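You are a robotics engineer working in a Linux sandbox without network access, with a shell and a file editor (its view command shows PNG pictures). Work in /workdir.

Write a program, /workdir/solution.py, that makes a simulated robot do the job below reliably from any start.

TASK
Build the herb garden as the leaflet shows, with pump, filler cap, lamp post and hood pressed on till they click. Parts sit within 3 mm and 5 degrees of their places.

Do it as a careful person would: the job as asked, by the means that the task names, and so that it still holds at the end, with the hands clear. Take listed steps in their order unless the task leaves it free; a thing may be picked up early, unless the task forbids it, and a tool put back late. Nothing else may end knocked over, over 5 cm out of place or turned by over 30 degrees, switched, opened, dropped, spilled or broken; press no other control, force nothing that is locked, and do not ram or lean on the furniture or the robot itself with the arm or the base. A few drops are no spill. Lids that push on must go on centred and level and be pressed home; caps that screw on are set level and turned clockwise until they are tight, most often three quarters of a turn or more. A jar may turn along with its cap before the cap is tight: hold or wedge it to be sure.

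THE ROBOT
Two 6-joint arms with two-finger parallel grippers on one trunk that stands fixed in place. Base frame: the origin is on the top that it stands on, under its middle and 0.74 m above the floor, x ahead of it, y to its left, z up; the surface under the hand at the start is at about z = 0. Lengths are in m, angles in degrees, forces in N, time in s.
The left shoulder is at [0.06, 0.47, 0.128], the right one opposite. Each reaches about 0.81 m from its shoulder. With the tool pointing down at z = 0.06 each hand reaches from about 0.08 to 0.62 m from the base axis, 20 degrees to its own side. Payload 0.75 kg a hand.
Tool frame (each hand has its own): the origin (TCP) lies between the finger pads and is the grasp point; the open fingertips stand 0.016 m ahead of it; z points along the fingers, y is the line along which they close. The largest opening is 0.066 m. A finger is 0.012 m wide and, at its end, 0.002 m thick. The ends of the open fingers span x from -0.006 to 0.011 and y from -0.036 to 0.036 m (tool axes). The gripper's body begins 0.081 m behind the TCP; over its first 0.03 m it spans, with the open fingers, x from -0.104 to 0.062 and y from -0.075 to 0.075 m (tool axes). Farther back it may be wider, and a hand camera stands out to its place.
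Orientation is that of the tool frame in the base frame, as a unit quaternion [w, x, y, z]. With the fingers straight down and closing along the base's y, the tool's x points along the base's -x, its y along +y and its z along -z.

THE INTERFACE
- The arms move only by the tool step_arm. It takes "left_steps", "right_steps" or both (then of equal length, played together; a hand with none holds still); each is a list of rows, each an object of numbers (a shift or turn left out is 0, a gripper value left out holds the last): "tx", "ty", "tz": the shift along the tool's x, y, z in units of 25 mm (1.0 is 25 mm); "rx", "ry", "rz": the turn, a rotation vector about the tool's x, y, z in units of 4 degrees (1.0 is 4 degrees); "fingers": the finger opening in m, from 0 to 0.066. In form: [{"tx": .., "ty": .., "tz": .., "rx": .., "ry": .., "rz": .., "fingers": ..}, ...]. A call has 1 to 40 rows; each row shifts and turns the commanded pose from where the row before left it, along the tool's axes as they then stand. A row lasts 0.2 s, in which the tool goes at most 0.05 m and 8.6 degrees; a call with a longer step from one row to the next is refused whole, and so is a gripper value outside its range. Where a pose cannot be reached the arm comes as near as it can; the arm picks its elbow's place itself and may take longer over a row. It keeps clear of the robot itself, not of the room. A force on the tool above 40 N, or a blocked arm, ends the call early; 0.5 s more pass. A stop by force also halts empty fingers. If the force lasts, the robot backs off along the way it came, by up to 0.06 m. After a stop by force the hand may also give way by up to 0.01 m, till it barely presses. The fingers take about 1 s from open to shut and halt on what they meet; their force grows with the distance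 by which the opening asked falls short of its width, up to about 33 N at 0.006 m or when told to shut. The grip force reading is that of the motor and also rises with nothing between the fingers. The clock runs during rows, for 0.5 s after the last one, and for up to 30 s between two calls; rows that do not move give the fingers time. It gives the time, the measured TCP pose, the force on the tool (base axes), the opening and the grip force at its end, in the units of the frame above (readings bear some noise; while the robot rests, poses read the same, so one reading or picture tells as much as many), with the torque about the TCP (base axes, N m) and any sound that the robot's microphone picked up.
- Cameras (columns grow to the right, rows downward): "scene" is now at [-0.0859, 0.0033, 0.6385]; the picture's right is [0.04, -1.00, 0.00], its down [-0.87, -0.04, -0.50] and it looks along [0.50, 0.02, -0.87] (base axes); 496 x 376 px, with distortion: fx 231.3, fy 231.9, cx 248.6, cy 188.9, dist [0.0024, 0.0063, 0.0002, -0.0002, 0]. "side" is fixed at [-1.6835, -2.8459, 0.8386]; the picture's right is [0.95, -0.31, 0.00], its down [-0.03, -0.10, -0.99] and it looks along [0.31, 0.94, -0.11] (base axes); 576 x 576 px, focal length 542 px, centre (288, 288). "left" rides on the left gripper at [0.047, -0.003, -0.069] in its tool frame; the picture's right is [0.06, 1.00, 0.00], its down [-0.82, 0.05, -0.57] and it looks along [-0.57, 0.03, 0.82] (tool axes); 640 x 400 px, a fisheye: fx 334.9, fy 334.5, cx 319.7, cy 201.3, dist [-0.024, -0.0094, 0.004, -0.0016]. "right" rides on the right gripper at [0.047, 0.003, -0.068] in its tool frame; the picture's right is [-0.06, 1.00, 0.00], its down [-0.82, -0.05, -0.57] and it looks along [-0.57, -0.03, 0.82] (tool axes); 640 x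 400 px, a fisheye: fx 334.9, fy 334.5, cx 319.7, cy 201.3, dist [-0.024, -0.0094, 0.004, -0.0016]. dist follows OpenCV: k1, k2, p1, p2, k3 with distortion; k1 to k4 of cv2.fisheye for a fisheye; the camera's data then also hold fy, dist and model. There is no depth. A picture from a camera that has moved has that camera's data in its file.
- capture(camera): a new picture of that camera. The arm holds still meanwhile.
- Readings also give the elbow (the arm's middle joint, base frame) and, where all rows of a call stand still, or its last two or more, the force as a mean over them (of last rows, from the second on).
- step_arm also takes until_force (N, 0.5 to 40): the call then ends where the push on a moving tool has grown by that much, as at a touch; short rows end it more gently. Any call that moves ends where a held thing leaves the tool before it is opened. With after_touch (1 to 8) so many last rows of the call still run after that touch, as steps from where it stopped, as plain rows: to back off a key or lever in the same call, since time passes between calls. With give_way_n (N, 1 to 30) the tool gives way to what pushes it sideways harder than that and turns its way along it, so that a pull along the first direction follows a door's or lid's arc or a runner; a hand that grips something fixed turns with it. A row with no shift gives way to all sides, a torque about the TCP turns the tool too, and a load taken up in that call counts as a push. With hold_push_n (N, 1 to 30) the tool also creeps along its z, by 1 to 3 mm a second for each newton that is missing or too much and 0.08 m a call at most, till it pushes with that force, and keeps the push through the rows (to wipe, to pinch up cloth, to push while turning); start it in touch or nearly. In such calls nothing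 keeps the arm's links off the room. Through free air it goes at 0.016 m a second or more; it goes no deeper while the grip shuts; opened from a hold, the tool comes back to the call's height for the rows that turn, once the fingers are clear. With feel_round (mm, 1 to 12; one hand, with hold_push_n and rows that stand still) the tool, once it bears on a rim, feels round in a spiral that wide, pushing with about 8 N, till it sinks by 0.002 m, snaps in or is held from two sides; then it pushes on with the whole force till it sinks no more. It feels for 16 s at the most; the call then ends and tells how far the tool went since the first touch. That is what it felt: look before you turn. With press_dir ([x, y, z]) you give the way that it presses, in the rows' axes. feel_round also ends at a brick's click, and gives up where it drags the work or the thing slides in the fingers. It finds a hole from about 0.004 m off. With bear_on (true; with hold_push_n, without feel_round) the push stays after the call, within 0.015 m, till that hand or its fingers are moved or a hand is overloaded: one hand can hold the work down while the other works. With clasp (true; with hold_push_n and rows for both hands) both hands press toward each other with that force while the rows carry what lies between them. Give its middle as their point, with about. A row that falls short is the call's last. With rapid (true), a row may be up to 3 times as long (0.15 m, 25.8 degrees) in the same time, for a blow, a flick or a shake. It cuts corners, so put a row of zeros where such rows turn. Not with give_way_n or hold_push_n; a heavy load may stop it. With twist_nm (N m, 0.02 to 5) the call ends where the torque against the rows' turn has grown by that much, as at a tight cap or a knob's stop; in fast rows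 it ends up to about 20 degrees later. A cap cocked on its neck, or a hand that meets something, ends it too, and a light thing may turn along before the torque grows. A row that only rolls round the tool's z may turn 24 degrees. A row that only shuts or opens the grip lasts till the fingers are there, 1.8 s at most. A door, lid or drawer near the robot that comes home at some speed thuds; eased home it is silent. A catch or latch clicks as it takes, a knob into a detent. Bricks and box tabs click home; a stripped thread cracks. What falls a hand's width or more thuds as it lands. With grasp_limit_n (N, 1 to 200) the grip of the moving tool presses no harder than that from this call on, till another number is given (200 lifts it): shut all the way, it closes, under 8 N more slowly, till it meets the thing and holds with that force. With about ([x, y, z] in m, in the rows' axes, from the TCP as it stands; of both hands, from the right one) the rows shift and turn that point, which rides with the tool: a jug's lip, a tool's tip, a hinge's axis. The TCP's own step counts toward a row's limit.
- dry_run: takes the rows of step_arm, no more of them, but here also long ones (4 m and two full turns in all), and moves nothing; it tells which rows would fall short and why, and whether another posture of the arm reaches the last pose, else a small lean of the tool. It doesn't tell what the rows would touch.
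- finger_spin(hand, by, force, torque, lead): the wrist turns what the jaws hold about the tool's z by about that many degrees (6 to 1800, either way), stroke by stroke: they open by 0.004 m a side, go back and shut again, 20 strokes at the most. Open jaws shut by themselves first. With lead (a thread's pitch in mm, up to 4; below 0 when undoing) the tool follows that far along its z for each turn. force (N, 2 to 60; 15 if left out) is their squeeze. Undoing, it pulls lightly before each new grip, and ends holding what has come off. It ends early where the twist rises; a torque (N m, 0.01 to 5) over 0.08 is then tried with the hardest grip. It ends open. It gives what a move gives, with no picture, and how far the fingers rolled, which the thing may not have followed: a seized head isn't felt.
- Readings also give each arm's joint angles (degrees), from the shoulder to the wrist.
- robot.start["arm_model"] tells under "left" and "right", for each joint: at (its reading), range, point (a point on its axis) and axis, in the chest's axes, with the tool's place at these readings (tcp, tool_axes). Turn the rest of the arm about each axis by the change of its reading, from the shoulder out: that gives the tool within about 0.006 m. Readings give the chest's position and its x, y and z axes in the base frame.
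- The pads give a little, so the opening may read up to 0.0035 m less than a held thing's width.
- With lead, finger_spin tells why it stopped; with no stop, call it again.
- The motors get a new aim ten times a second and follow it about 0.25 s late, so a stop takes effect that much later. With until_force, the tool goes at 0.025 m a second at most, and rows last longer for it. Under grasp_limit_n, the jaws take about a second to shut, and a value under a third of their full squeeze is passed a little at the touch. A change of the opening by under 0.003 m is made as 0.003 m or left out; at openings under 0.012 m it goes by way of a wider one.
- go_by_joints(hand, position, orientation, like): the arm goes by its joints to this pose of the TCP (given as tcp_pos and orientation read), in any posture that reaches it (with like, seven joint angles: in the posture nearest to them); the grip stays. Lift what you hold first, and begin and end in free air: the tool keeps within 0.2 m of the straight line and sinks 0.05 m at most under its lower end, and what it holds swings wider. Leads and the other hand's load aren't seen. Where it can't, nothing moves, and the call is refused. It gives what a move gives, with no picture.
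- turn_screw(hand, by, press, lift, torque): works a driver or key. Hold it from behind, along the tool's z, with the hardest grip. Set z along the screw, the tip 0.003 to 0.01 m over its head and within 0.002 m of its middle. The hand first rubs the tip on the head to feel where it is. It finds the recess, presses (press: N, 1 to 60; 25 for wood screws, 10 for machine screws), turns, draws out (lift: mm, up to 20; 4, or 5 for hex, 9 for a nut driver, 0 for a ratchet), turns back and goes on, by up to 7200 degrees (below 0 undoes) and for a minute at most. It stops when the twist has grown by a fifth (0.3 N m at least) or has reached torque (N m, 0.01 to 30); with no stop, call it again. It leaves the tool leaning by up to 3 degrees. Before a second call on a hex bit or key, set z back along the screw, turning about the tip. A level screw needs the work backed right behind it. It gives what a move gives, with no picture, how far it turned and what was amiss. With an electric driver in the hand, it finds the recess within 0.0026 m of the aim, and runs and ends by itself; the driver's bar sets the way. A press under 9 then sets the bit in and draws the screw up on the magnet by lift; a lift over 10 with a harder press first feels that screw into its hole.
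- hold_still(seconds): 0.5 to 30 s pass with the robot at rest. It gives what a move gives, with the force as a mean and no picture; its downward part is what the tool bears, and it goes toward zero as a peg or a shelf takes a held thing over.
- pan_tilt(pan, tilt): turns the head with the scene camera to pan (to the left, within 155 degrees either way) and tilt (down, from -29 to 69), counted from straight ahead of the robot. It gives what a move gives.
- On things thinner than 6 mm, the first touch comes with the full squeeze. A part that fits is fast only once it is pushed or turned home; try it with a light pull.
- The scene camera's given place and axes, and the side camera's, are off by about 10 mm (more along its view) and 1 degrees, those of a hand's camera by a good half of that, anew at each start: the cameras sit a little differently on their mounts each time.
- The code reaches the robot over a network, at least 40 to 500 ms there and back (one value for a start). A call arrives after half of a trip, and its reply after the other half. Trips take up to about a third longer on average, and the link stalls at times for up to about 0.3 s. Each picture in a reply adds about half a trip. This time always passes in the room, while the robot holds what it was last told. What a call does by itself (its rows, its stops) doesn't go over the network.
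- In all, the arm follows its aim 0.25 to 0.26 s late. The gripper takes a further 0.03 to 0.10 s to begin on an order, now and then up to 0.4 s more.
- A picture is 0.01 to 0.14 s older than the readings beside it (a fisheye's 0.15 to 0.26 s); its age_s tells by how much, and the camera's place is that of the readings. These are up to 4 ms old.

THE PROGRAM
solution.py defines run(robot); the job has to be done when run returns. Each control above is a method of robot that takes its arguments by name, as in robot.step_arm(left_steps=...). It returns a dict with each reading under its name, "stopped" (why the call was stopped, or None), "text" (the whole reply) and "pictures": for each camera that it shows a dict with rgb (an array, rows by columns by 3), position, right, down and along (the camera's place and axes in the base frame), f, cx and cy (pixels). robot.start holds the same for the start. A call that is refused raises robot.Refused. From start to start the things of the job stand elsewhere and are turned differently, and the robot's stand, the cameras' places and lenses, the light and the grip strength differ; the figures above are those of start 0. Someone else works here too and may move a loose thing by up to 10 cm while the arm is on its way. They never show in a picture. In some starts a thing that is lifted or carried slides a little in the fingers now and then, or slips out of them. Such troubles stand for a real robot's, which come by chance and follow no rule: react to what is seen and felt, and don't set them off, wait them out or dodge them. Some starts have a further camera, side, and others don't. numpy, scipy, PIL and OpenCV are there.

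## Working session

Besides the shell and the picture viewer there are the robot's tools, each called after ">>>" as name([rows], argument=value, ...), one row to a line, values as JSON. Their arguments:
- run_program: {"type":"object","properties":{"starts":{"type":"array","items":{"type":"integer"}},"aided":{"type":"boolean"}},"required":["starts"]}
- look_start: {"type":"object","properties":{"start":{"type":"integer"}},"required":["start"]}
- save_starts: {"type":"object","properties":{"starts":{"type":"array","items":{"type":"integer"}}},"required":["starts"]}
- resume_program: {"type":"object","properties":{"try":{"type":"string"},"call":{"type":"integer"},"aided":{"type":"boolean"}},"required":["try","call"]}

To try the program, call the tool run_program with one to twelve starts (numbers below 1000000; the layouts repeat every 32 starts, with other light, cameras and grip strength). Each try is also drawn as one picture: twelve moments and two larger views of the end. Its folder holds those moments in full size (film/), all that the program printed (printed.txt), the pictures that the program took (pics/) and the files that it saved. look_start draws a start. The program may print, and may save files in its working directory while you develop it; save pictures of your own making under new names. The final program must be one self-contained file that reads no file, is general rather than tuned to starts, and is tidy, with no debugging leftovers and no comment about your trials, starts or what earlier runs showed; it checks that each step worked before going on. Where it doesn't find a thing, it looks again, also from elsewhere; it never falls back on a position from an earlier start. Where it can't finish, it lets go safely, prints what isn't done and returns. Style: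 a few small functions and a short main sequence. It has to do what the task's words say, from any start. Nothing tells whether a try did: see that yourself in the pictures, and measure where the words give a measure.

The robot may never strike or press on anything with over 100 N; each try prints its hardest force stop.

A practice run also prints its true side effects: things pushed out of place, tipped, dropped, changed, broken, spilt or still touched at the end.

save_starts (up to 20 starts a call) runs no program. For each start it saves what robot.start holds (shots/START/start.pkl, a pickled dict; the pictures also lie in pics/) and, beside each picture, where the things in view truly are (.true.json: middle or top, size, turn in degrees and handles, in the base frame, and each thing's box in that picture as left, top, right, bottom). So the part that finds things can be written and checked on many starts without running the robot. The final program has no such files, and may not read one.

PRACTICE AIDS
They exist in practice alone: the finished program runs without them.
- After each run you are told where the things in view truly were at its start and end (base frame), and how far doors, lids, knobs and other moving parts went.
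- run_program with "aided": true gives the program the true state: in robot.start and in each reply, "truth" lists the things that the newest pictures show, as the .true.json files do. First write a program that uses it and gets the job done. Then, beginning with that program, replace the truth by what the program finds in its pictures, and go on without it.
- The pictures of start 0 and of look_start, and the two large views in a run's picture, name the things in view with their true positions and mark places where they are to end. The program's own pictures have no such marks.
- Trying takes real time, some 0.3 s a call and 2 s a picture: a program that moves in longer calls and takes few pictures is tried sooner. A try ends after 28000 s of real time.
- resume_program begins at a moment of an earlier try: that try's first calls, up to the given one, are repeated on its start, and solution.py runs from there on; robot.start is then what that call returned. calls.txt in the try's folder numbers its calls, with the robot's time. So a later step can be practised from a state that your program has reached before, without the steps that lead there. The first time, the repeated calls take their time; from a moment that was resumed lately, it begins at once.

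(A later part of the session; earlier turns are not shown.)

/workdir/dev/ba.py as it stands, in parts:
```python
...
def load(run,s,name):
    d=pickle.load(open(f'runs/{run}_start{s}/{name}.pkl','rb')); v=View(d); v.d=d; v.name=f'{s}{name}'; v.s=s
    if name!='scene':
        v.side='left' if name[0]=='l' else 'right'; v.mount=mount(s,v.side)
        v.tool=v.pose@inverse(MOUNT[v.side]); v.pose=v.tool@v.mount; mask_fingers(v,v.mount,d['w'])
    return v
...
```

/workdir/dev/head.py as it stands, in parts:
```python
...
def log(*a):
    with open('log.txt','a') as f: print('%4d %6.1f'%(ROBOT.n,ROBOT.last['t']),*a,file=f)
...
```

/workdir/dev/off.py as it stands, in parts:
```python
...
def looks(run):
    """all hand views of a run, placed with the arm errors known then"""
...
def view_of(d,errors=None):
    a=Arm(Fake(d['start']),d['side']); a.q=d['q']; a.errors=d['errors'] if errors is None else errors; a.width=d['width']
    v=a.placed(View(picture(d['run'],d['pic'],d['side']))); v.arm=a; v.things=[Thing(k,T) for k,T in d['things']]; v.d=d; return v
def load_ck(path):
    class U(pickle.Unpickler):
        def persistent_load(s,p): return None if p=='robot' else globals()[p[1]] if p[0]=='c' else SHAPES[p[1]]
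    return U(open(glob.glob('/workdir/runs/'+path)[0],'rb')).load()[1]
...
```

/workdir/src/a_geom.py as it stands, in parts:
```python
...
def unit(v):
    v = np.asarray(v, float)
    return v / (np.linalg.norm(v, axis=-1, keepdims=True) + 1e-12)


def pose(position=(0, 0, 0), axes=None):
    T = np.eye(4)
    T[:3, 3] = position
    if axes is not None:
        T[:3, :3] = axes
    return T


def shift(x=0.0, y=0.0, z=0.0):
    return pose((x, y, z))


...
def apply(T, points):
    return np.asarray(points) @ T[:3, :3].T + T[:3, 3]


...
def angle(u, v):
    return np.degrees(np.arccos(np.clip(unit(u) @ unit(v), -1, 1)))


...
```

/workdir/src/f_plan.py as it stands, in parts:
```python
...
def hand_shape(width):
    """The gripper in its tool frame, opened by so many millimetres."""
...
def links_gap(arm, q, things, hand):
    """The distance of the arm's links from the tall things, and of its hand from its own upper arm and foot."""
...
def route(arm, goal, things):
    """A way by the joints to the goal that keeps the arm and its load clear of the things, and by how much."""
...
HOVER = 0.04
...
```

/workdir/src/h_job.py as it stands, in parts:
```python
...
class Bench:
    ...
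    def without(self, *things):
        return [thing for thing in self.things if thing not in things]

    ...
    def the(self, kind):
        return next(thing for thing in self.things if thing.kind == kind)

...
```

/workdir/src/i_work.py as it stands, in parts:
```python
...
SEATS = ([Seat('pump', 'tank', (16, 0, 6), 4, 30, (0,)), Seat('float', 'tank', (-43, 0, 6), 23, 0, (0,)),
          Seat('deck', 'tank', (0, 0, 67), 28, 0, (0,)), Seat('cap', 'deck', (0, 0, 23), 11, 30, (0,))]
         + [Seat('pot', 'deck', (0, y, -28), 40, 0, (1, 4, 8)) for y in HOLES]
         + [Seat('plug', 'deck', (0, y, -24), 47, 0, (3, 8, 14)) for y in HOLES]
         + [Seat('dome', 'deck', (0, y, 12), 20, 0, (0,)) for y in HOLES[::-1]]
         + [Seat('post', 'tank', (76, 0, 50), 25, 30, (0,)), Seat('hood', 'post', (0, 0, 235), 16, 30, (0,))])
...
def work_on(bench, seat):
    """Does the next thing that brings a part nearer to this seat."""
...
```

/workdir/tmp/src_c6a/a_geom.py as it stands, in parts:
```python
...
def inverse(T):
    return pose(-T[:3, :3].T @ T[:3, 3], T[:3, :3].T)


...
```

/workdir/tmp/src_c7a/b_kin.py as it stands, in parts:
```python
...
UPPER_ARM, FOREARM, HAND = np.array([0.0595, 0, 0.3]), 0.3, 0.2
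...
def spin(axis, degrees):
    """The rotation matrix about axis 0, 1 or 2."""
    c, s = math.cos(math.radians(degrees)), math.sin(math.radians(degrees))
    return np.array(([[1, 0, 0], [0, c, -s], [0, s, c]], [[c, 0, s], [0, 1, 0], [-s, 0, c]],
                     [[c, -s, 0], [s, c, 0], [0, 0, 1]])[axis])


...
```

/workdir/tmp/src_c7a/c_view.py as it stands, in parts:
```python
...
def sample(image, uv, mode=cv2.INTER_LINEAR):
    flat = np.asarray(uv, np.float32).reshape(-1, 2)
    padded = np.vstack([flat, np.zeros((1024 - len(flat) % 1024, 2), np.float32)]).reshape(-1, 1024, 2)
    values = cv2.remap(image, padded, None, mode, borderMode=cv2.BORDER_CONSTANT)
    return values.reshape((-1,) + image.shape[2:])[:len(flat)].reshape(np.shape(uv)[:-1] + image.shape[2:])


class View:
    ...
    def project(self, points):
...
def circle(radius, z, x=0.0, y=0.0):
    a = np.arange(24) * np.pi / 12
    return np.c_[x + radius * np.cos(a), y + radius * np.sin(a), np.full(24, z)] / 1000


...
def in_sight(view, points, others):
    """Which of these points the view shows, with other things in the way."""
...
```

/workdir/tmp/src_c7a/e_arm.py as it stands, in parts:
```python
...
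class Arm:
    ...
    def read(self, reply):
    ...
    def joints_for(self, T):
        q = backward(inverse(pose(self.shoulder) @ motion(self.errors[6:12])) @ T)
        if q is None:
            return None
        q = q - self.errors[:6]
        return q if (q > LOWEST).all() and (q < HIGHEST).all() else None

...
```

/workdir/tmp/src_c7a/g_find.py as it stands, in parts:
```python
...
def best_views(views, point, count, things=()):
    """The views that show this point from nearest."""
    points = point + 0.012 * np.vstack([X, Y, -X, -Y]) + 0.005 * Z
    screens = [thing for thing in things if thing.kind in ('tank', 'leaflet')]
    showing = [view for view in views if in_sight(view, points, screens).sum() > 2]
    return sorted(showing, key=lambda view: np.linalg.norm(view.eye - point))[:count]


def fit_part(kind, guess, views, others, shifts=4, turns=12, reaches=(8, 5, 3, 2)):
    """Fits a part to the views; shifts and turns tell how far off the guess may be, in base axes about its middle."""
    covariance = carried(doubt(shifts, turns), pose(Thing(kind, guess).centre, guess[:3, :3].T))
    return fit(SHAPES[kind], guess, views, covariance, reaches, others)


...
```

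```bash
cd /workdir; tail -3 runs/020_start69/calls.txt | cut -c1-300; cat > dev/w4.py <<'E'
exec(open('/workdir/dev/off.py').read())
b=load_ck('020_start69/ck_s9.pkl'); a=b.arms[0]; print(a.q,a.errors[:6],a.errors[6:12]*1000,[t.pose[:3,3] for t in b.things[:1]], b.the('tank').pose[:3,3])
def take(b,plan,part):
    q=plan.arm.joints_for(shift(z=HOVER)@part.pose@plan.grip.pose); print(q)
    path,room=route(plan.arm,q,b.things)
    for q in path:
        true=q+a.errors[:6]; R=spin(2,true[0])@spin(1,true[1]); print(q,(R[:,2]*0.3+a.shoulder)*1000,(R@UPPER_ARM+a.shoulder)*1000,links_gap(a,q,b.things,hand_shape(40)))
    raise SystemExit
a.width=0.0404
work_on(b,SEATS[10])
E
python dev/w4.py; grep -h "blocked" runs/0[12]*/log.txt | cut -c1-150 | sed 's/^.*>>//; s/row [0-9]*//' | sort | uniq -c
```

```text
409 852.4 s step_arm
410 855.6 s step_arm
411 858.5 s step_arm
[-71.41  34.69  52.1    6.34  81.48 -23.7 ] [ 0.63 -0.26 -0.02 -1.98 -2.12 -2.19] [-2.63  2.51  1.16  4.64 -0.08  0.23] [array([0., 0., 0.])] [0.26 0.   0.02]
[-27.17 -33.65 141.83   3.24  74.29 -24.73]
[-65.88  26.15  63.31   5.95  80.58 -23.83] [114.74 350.95 398.  ] [137.16 302.34 372.02] 0.11237945283658321
[-60.35  17.61  74.53   5.56  79.68 -23.96] [105.   392.67 414.46] [133.64 343.62 396.72] 0.13316375437048175
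[-54.82   9.06  85.75   5.18  78.78 -24.09] [ 86.76 432.68 424.57] [121.17 384.99 415.46] 0.1245032671674455
[-49.29   0.52  96.96   4.79  77.89 -24.22] [ 60.79 468.88 428.1 ] [100.1  424.21 427.83] 0.08831802188434865
[-43.76  -8.02 108.18   4.4   76.99 -24.34] [ 28.35 499.45 424.97] [ 71.32 459.2  433.54] 0.0577458061825055
[-38.23 -16.56 119.39   4.02  76.09 -24.47] [ -8.91 522.88 415.25] [ 36.21 488.14 432.48] 0.034275979921114676
[-32.7  -25.11 130.61   3.63  75.19 -24.6 ] [-49.03 538.14 399.17] [ -3.47 509.6  424.66] 0.01895557000691043
[-27.17 -33.65 141.83   3.24  74.29 -24.73] [-89.85 544.67 377.06] [-45.67 522.61 410.26] 0.012327449544259274
      1  step_arm {} stopped in  (left hand): the arm was blocked (upper arm on something outside); the commanded pose is now the measu
     19  step_arm {} stopped in  (left hand): the arm was blocked (upper arm on something outside); the commanded pose is now the measur
```

View /workdir/runs/020_start69/film.png

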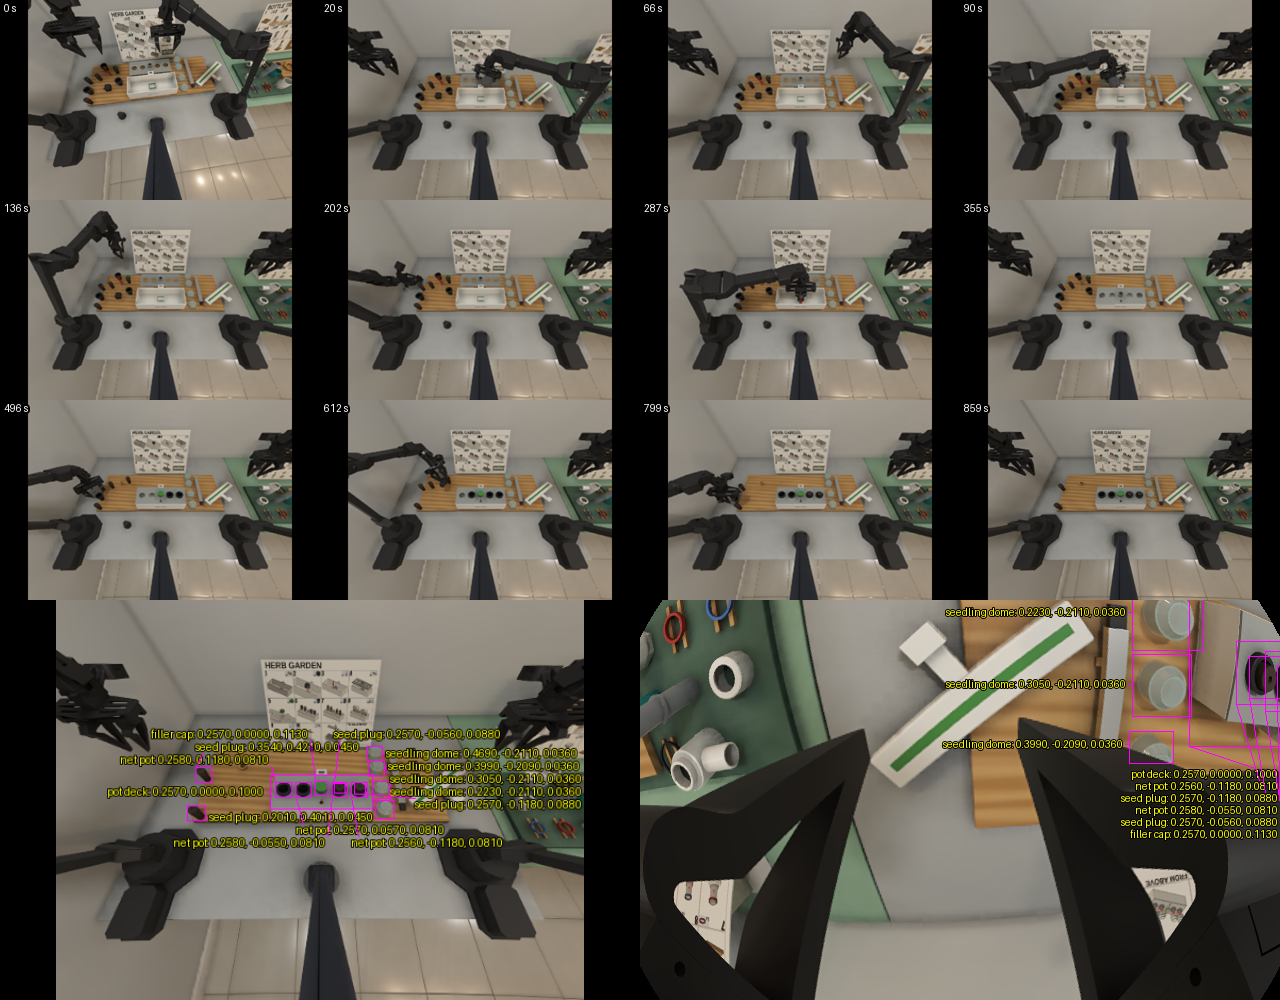

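```bash
cd /workdir; grep -l "upper arm" runs/*/*.txt; ls runs/020_start69/film runs/020_start69/pics | head -40; ls shots/5/pics; python - <<'E'
import pickle
s=pickle.load(open('/workdir/shots/5/start.pkl','rb')); print(s['arm_model']['left']); print(s['text'][:1500])
E
```

```text
runs/020_start69/log.txt
runs/020_start69/film:
00_0s.png
01_20s.png
02_66s.png
03_90s.png
04_136s.png
05_202s.png
06_287s.png
07_355s.png
08_496s.png
09_612s.png
10_799s.png
11_859s.png

runs/020_start69/pics:
000_left.json
000_left.png
000_right.json
000_right.png
000_scene.json
000_scene.png
000_side.json
000_side.png
005_scene.json
005_scene.png
008_right.json
008_right.png
011_right.json
011_right.png
014_right.json
014_right.png
016_right.json
016_right.png
019_right.json
019_right.png
021_right.json
021_right.png
024_right.json
024_right.png
026_right.json
000_left.json
000_left.png
000_left.true.json
000_right.json
000_right.png
000_right.true.json
000_scene.json
000_scene.png
000_scene.true.json
000_side.json
000_side.png
000_side.true.json
{'at': [49.21, 1.43, 0.0, 74.41, -0.04, 104.85, 49.08], 'range': [[-175.0, 175.0], [-104.0, 70.0], [0.0, 0.0], [2.0, 178.0], [-175.0, 175.0], [-105.0, 126.0], [-175.0, 175.0]], 'point': [[0.06, 0.47, -0.048], [0.06, 0.47, 0.0], [0.06, 0.47, 0.0], [0.1038, 0.4193, 0.2985], [0.2305, 0.2724, 0.3474], [0.2938, 0.199, 0.3719], [0.2931, 0.2, 0.2671]], 'axis': [[0.0, 0.0, -1.0], [0.7571, 0.6533, 0.0], [0.0, 0.0, 0.0], [0.7571, 0.6533, 0.0], [-0.6334, 0.7341, -0.2447], [0.757, 0.6534, 0.0006], [0.0073, -0.0094, 0.9999]], 'slides': [False, False, False, False, False, False, False], 'tcp': [0.2924, 0.2009, 0.1721], 'tool_axes': [[-1.0, 0.0013, 0.0065], [0.0014, 1.0, 0.0094], [-0.0065, 0.0094, -0.9999]]}
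t: 0.0
left_tcp_pos: [0.2924, 0.2009, 0.3002]
left_orientation: [-0.004, 0.001, 1.0, 0.004]
left_ft_force: [-0.2, -0.5, 0.5]
left_moment: [0.0, -0.01, 0.0]
left_gripper_width: 0.066
left_gripper_force: 0.1
left_joint angles: [49.2, 1.4, 0.0, 74.4, 0.0, 104.8, 49.1]
left_elbow: [0.1039, 0.4191, 0.426]
right_tcp_pos: [0.3511, -0.0512, 0.2476]
right_orientation: [-0.004, 0.0, 1.0, -0.006]
right_ft_force: [0.8, 1.2, 0.1]
right_moment: [0.02, -0.01, 0.04]
right_gripper_width: 0.066
right_gripper_force: 0.0
right_joint angles: [55.2, 42.9, 0.0, 19.3, 0.0, 118.7, 55.1]
right_elbow: [0.2011, -0.2672, 0.3069]
chest position: [-0.0001, 0.0002, 0.1281]
chest axes: [[1.0, 0.0, 0.0], [0.0, 1.0, 0.0], [0.0, 0.0, 1.0]]
head pan, tilt: [-7.7, 56.0]
```

View /workdir/runs/020_start69/pics/000_side.png

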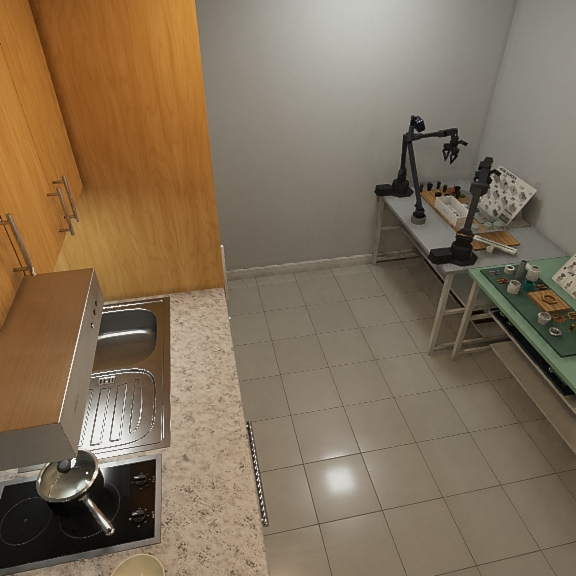

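View /workdir/runs/020_start69/film/04_136s.png

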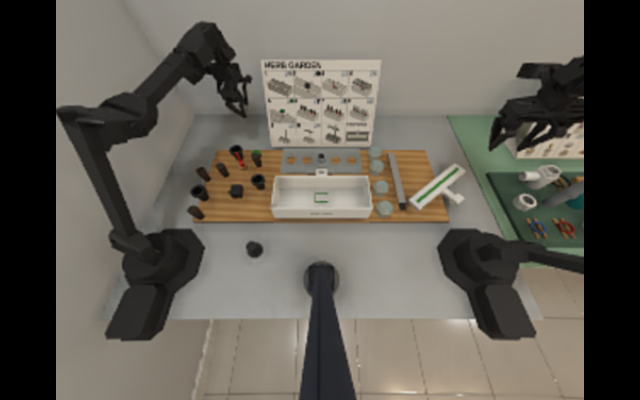

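```bash
cd /workdir; cat > dev/w5.py <<'E'
exec(open('/workdir/dev/off.py').read())
out=[]
for run in sorted(glob.glob('/workdir/runs/0[12]*/views.pkl')):
    with open(run,'rb') as f:
        while True:
            try: d=pickle.load(f)
            except Exception: break
            if d['side']=='left':
                t=d['q']+d['errors'][:6]; R=spin(2,t[0])@spin(1,t[1]); c=0.47+0.3*R[1,2]
                out.append((c+0.055*abs(R[1,1]),c,t[0],t[1],run.split('/')[3],d['n']))
for o in sorted(out)[::-1][:14]: print('%.3f %.3f %.0f %.0f %s %d'%o)
E
python dev/w5.py; dev/seg 020_start65 150 330 'stock' 150 | head -90
```

```text
0.592 0.552 -45 -23 012_start21 246
0.590 0.547 -39 -24 020_start75 235
0.586 0.540 -34 -25 020_start71 410
0.584 0.541 -37 -23 016_start32 1008
0.584 0.541 -39 -22 016_start32 496
0.584 0.538 -34 -24 020_start71 408
0.583 0.546 -48 -20 020_start71 430
0.583 0.538 -35 -23 016_start42 1399
0.583 0.544 -45 -20 016_start32 578
0.582 0.545 -48 -20 020_start71 487
0.582 0.537 -34 -23 016_start42 1457
0.582 0.536 -35 -23 016_start42 819
0.582 0.537 -35 -23 016_start42 993
0.582 0.536 -34 -23 016_start42 1689
150 see float 0.88 124 [-0.29 0.53 0.23]
152 lower 10.56 [-0.37 0.01 10.51] [0.8 -0.1 1.4]
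153 lower 0.0 [-1.11 -0.21 0.01] [0.4 -0.6 2.3]
155 gripped 4.6 6.0 [0.73 -0.48 0.58]
158 load float 0.84 87 [-0.41 -0.13 -0.77 0.1 -0.18 0.07]
158 base tank 0.9 325 [0.66 0.52 -0.2 0.07 -0.05 0.08]
161 above [-0.26 0.29 27.68]
162 load float 0.77 88 [-0.15 -0.13 0.27 -0.23 0.08 0.05]
162 base tank 0.9 313 [0.16 -0.32 0.1 0.05 -0.02 -0.02]
168 above [-0.01 0. 28.62]
169 lower 6.81 [0.18 1.09 7.91] [0.8 0.3 1.8]
170 lower 0.0 [-0.4 1.15 0.4] [-0.1 -0.4 2.]
171 lower 7.7 [-0.68 0.99 8.75] [0.4 -0.8 1.5]
172 lower 0.0 [-0.28 1.07 0.23] [0. -0.4 3.1]
175 see float 0.77 108 [-0.45 0.69 -0.07]
175 off seat float 0.82 -0.07 0.24 False
175 CHECKPOINT s1
175 ===== deck 0 drop 0.0 from [452.17 8.79 32.45] tilt 0.26 left 0.91 leans 15.26 15.05
178 see deck 0.93 183 [-0.46 0.33 0.26]
180 lower 10.98 [-0.27 1.54 9.34] [-0.7 0.6 0.5]
181 lower 0.0 [-0.33 0.66 -1.53] [0.6 -1.6 1.5]
185 gripped 31.2 32.0 [2.68 -2.84 6.52]
188 load deck 0.8 138 [-0.77 -0. -0.88 -0.13 -0.06 -0.2]
188 base tank 0.0 0 [0. -0. 0. -0. -0. -0.]
191 above [-2.32 -1.61 31.43]
192 load deck 0.79 136 [0.01 -0.03 -0.2 0.02 -0.06 -0.]
192 base tank 0.0 0 [0. -0. 0. -0. -0. -0.]
198 above [0.21 0.57 31.57]
199 lower 5.78 [0. 0.65 6.67] [-0.8 -0.6 -0.2]
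200 lower 0.0 [0.14 1.08 -0.57] [-0.3 -0.1 -0.1]
201 lower 9.72 [-0.08 1.25 9.72] [0. -0.3 -0.3]
202 lower 0.0 [0.22 0.2 0.44] [0.4 -0.3 1.]
205 see deck 0.91 186 [-0.07 -0.05 0.44]
205 off seat deck 0.08 0.44 0.23 False
205 CHECKPOINT s2
205 ===== rest cap from [254.8 444.38 17.59] tilt 141.26 left 4.18 tilt 90.0 [407.03 238.3 35.9] leans 21.74 45.0
208 see cap 0.57 167 [0.89 -0.18 2.54]
211 lower 11.09 [0.02 -0.24 11.25] [0.2 0.5 0.9]
212 lower 0.0 [0.49 -0.4 -0.16] [0.5 -0.7 1.5]
213 gripped 38.0 39.0 [0.41 -0.39 -1.43]
216 load cap 0.77 126 [-0.29 0.39 2.67 1.03 -3.73 -1.64]
218 lower 9.58 [-1.02 0.09 9.88] [0.3 -0.4 1.1]
219 lower 0.0 [-0.63 0.52 -0.83] [-1.6 -0.9 6.7]
222 see cap 0.6 164 [-3.49 -1.45 2.36]
222 ===== cap 0 drop 0.0 from [400.8 244.61 35.53] tilt 89.94 left 2.63 leans 35.94 53.83
224 see cap 0.82 119 [0.46 -0.71 0.97]
226 lower 11.33 [-0.25 0.35 11.96] [0.2 0.1 1.6]
227 lower 0.0 [0.1 -0.03 -1.41] [0.9 -0.4 0.8]
228 gripped 37.6 39.0 [0.44 0.65 -2.41]
231 load cap 0.95 82 [-0.37 0. -0.6 -0.56 4.73 -1.37]
231 base deck 0.86 141 [-0.14 -0.34 0.05 -0.01 0.01 -0.11]
232 above [-0.27 0.2 15.64]
233 load cap 0.93 82 [-0.15 -0.01 0.01 -0.28 0.72 -0.13]
233 base deck 0.87 121 [0.27 -0.28 0.01 -0.01 0. 0.05]
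234 above [-0.37 0.15 17.26]
235 lower 9.51 [0.2 0.93 9.18] [1.7 0.9 5.5]
236 lower 4.75 [-0.28 -0.75 9.22] [0.4 1.1 6.4]
237 lower 0.0 [-0.12 -1.67 8.8] [0.6 1.3 11.7]
239 load cap 0.91 82 [0.13 0.05 0. -0.02 -0.62 -0.12]
239 base deck 0.92 119 [-0.48 -0.23 0.43 -0.05 -0. -0.1]
242 above [0.3 0.62 14.55]
243 load cap 0.93 82 [-0.1 -0.07 -0.01 -0.09 0.51 -0.23]
243 base deck 0.87 124 [0.47 0.19 -0.44 0.02 0. 0.1]
246 above [-0.17 -0.05 15.7]
247 lower 6.35 [-0.43 0.22 9.29] [0.3 0.4 3.3]
248 lower 0.0 [-0.61 -1.72 8.76] [1.3 1.1 10.]
250 load cap 0.87 82 [-0.02 -0.04 -0.02 -0.38 0.11 -0.06]
250 base deck 0.91 124 [-0.08 0.16 -0.05 -0.01 -0. -0.04]
253 above [-0.6 -1.37 17.82]
254 load cap 0.89 82 [0.08 -0.04 -0.01 -0.02 -0.43 0.07]
254 base deck 0.91 122 [0.08 -0.29 0.2 -0.02 0.01 0.03]
255 above [-0.3 -0.47 14.82]
256 lower 5.91 [-0.25 -0.02 9.02] [0.4 0.3 6.4]
257 lower 0.0 [-0.35 -0.56 8.59] [2. 1.8 13.]
259 load cap 0.94 82 [0.06 0.04 -0.02 0.03 -0.1 0.26]
259 base deck 0.92 122 [0.01 -0.23 0.2 -0.02 0. -0.01]
262 above [-0.36 0.32 15.77]
263 load cap 0.9 82 [0.18 -0.05 -0.17 -0.22 -0.56 -0.19]
263 base deck 0.93 120 [0.22 0.16 -0.29 0.02 0.01 0.05]
264 above [-0.24 0.44 16.44]
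265 lower 6.72 [0.5 -0.48 9.28] [0.3 0.6 5.3]
266 lower 0.0 [0.33 -1.89 8.98] [1.1 1.4 10.7]
268 load cap 0.94 82 [-0.26 -0.1 0.49 -0.08 0.44 -0.11]
268 base deck 0.92 128 [-0.33 0.13 -0.18 -0.01 -0. -0.08]
271 above [-0.49 0.36 14.4]
272 load cap 0.89 82 [0.11 0.14 -0.26 0.13 -0.18 0.14]
272 base deck 0.92 126 [0.16 -0.38 0.02 -0.02 -0. 0.01]
276 above [-0.12 0.4 14.72]
277 lower 5.86 [-1.04 -0.16 9.09] [1.6 0. 5.]
278 lower 0.0 [-0.9 -1.06 9.01] [0.9 2.9 12.8]
```

```bash
cd /workdir; cat dev/show.py dev/v2.py; python dev/show.py 020_start65 3 1.5 330 208 216 222 224 231 233
```

```text
# usage: show.py run cols scale crop n1 n2 ...   (overlay of the load / nearest part as believed before the look)
exec(open('/workdir/dev/off.py').read())
L=looks(sys.argv[1]); ims=[]; crop=int(sys.argv[4])
for n in sys.argv[5:]:
    d=L[int(n)]; v=view_of(d); ts=[t for t in v.things if t.kind not in('leaflet','board')]
    ts.sort(key=lambda t:np.linalg.norm(t.middle-apply(v.arm.tool,TIP)))
    ims.append(draw(v,ts[:1] if crop else ts,float(sys.argv[3]),n,crop=crop or None,gamma=0.5,others=ts))
sheet(ims,int(sys.argv[2]))
# v2.py run x y z(mm) [n] : crops round a point with the found things
exec(open('/workdir/dev/v1.py').read())
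run=sys.argv[1]; b=prepared(run); ts=[Thing(k,T) for k,T in pickle.load(open('/workdir/tmp/cal/%s.things'%run,'rb')) if k not in('leaflet',)]; ims=[]
for spec in sys.argv[2:]:
  P=np.array(list(map(float,spec.split(','))))/1000
  for v in best_views(b.views,P,5,b.things):
    u=v.project(P[None])[0]; im=draw(v,ts,2,gamma=.7,others=ts)[::-1,::-1]; im=cv2.copyMakeBorder(im,180,180,180,180,0)[int(2*u[1]):int(2*u[1])+360,int(2*u[0]):int(2*u[0])+360][::-1,::-1].copy(); cv2.putText(im,str(v.n),(5,18),0,0.55,(0,255,255),2); ims.append(im)
  while len(ims)%5: ims.append(ims[0]*0)
sheet(ims,5)
```

View /workdir/tmp/a.png

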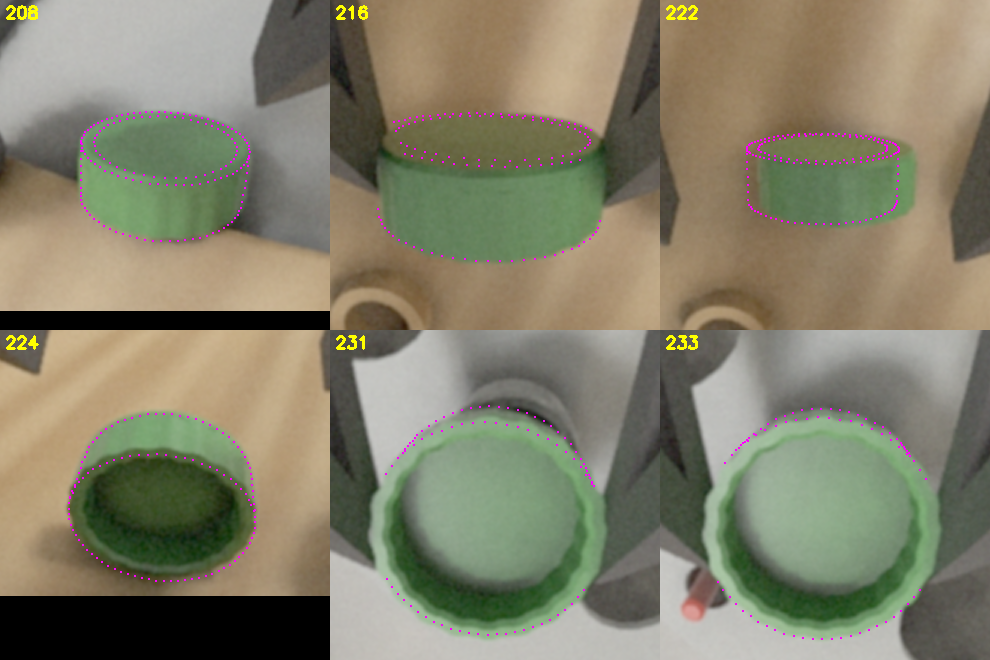

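```bash
cd /workdir; cat > dev/w6.py <<'E'
exec(open('/workdir/dev/off.py').read())
def feats(T,view,others):
    slope=unit(apply(inverse(T),view.eye))[2]; z=14*(slope>0)
    P=apply(T,np.array([circle(r,z) for r in (4,9,13,16)]))
    if not in_sight(view,P.reshape(-1,3),others).all() or abs(slope)<0.3: return None
    g=np.log(sample(view.image,view.project(P))[...,1]+1)
    return slope,np.linalg.norm(view.eye-T[:3,3]),g.std(),np.abs(np.diff(g,axis=0)).mean(), np.abs(g-np.median(g)).mean()
for run in sorted(glob.glob('/workdir/runs/016*')+glob.glob('/workdir/runs/020*')):
    run=run.split('/')[-1]; L=looks(run)
    try: b=load_ck(run+'/ck_s-1.pkl'); cap=b.the('cap')
    except Exception as e: print(run,'none'); continue
    vs=[]
    for n,d in L.items():
        if n<70 and d['side']=='left':
            v=view_of(d,b.arms[0].errors); vs.append(v)
    F=[feats(cap.pose,v,b.without(cap)) for v in best_views(vs,cap.middle,5,b.things)]
    print(run,'tilt %.0f'%angle(cap.pose[:3,2],Z),' | '.join('%+.1f %.2f %.3f %.3f'%(f[0],f[2],f[3],f[4]) for f in F if f))
    if run[-2:] in('65','92'):
        for n,d in L.items():
            if 70<n<260:
                v=view_of(d); c=[t for t in v.things if t.kind=='cap'][0]
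                if np.linalg.norm(c.middle-v.eye)<0.16:
                    f=feats(fit_part('cap',c.pose,[v],[]).pose,v,[])
                    if f: print('    ',n,'%+.1f %.2f %.3f %.3f'%(f[0],f[2],f[3],f[4]))
E
python dev/w6.py
```

```text
016_start32 tilt 2 +0.8 0.01 0.010 0.011 | +0.9 0.02 0.011 0.015 | +0.8 0.05 0.021 0.042 | +1.0 0.01 0.012 0.011 | +1.0 0.01 0.012 0.010
016_start36 tilt 1 +0.9 0.02 0.013 0.016 | +0.9 0.01 0.013 0.012 | +1.0 0.02 0.016 0.014 | +0.7 0.05 0.021 0.042
016_start40 tilt 1 +0.9 0.01 0.005 0.009 | +1.0 0.01 0.005 0.008 | +0.9 0.01 0.004 0.006 | +0.9 0.01 0.007 0.011
016_start42 tilt 2 +0.9 0.01 0.007 0.013 | +0.9 0.01 0.007 0.009 | +0.9 0.01 0.006 0.008 | +0.7 0.01 0.008 0.007
016_start49 tilt 1 +0.9 0.02 0.008 0.019 | +1.0 0.02 0.008 0.013 | +0.9 0.01 0.009 0.011 | +0.7 0.02 0.009 0.012
016_start52 tilt 136 -0.7 0.01 0.007 0.006 | -0.5 0.03 0.015 0.015
016_start53 tilt 2 +0.8 0.02 0.007 0.015 | +0.9 0.01 0.006 0.010 | +1.0 0.01 0.006 0.008 | +0.9 0.03 0.012 0.030 | +0.9 0.03 0.010 0.021
016_start60 none
020_start64 tilt 2 +0.8 0.01 0.005 0.010 | +0.9 0.02 0.007 0.017 | +0.8 0.05 0.016 0.040 | +1.0 0.01 0.004 0.005 | +1.0 0.01 0.005 0.006
020_start65 tilt 141 -0.5 0.03 0.026 0.022 | -0.7 0.02 0.019 0.017 | -0.4 0.03 0.023 0.023
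     208 -0.4 0.11 0.068 0.089
     224 +0.7 0.43 0.387 0.357
020_start69 tilt 1 +0.9 0.02 0.011 0.018 | +1.0 0.03 0.011 0.020 | +0.9 0.03 0.012 0.022 | +0.7 0.03 0.014 0.028 | +0.9 0.08 0.026 0.061
020_start71 tilt 2 +0.9 0.02 0.007 0.015 | +0.8 0.01 0.006 0.009 | +1.0 0.01 0.006 0.006
020_start72 tilt 2 +0.9 0.04 0.011 0.028 | +0.9 0.01 0.005 0.008 | +1.0 0.01 0.004 0.009 | +0.9 0.01 0.006 0.007
020_start75 tilt 2 +0.9 0.02 0.007 0.015 | +0.9 0.01 0.006 0.006 | +0.7 0.01 0.005 0.007 | +0.8 0.07 0.022 0.038 | +0.9 0.01 0.005 0.005
020_start78 tilt 2 +0.9 0.01 0.007 0.010 | +1.0 0.01 0.007 0.009 | +0.9 0.01 0.007 0.007 | +0.9 0.01 0.009 0.010
020_start84 tilt 137 -0.7 0.02 0.014 0.010 | -0.5 0.02 0.017 0.015
020_start92 tilt 178 -0.9 0.17 0.177 0.129 | -0.9 0.16 0.156 0.131 | -0.9 0.18 0.161 0.133 | -0.7 0.34 0.263 0.240
     171 -0.5 0.67 0.376 0.595
     190 +0.6 0.07 0.036 0.050
     212 +0.8 0.02 0.012 0.014
020_start95 tilt 2 +1.0 0.05 0.015 0.040 | +0.9 0.01 0.009 0.011 | +1.0 0.01 0.008 0.006 | +0.7 0.02 0.012 0.016 | +0.9 0.01 0.010 0.011
```

```bash
cd /workdir; dev/seg 020_start84 0 230 'lower\|cand' 150 | grep -v "part p\|part d[o]" | grep -i "deck\|TROUB\|base" | head -30; python dev/show.py 020_start84 2 1 0 $(awk '$3=="see"&&$4=="deck"{print $1}' runs/020_start84/log.txt | head -1) $(awk '$3=="load"&&$4=="deck"{print $1}' runs/020_start84/log.txt | head -1)
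```

```text
69 part deck [433.64 2.51 32.55] tilt 0 yaw -180
122 base tank 0.77 208 [0.15 0.11 0.63 0. 0.05 -0.01]
126 base tank 0.7 182 [0.01 0.26 -0.22 0.01 0.02 -0.06]
150 base tank 0.89 353 [-0.9 0.4 -0.03 0.03 -0.1 0.15]
152 base tank 0.93 327 [0.05 0.19 -0.17 0.03 -0.07 -0.02]
162 ===== deck 0 drop 0.0 from [433.64 2.51 32.55] tilt 0.42 left 1.01 leans 15.42 14.88
165 see deck 0.92 260 [0.41 0.4 1.01]
175 load deck 0.76 166 [0.02 0.03 -0.58 -0.04 0.17 0.11]
175 base tank 0.0 0 [0. 0. 0. -0. 0. 0.]
179 load deck 0.75 166 [-0.02 0.01 0. 0.02 0. -0.07]
179 base tank 0.0 0 [0. 0. 0. -0. 0. 0.]
188 load deck 0.71 161 [-0.86 -0.06 0.23 -0.04 4.64 -0.01]
188 base tank 0.0 0 [0. 0. 0. -0. 0. 0.]
192 load deck 0.75 161 [-0.04 0.04 0.06 0.01 0.01 0.01]
192 base tank 1.0 12 [-0.36 0.01 -0.02 0. 0. -0.03]
205 load deck 0.61 155 [-0.44 -0.34 -0.03 -0.92 6.01 0.03]
205 base tank 1.0 12 [0.82 0. 0.04 0. -0. -0.]
208 load deck 0.66 150 [-0.66 0.14 0.16 0.12 2.52 -0.03]
208 base tank 0.0 0 [0. 0. 0. -0. -0. 0.]
217 load deck 0.65 154 [-1.39 -0.33 0.38 -0.84 6.92 1.14]
217 base tank 0.0 0 [0. 0. 0. -0. -0. 0.]
221 load deck 0.83 154 [-1. 0.2 0.26 0.15 3.14 -0.08]
221 base tank 0.0 0 [0. 0. 0. -0. -0. 0.]
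```

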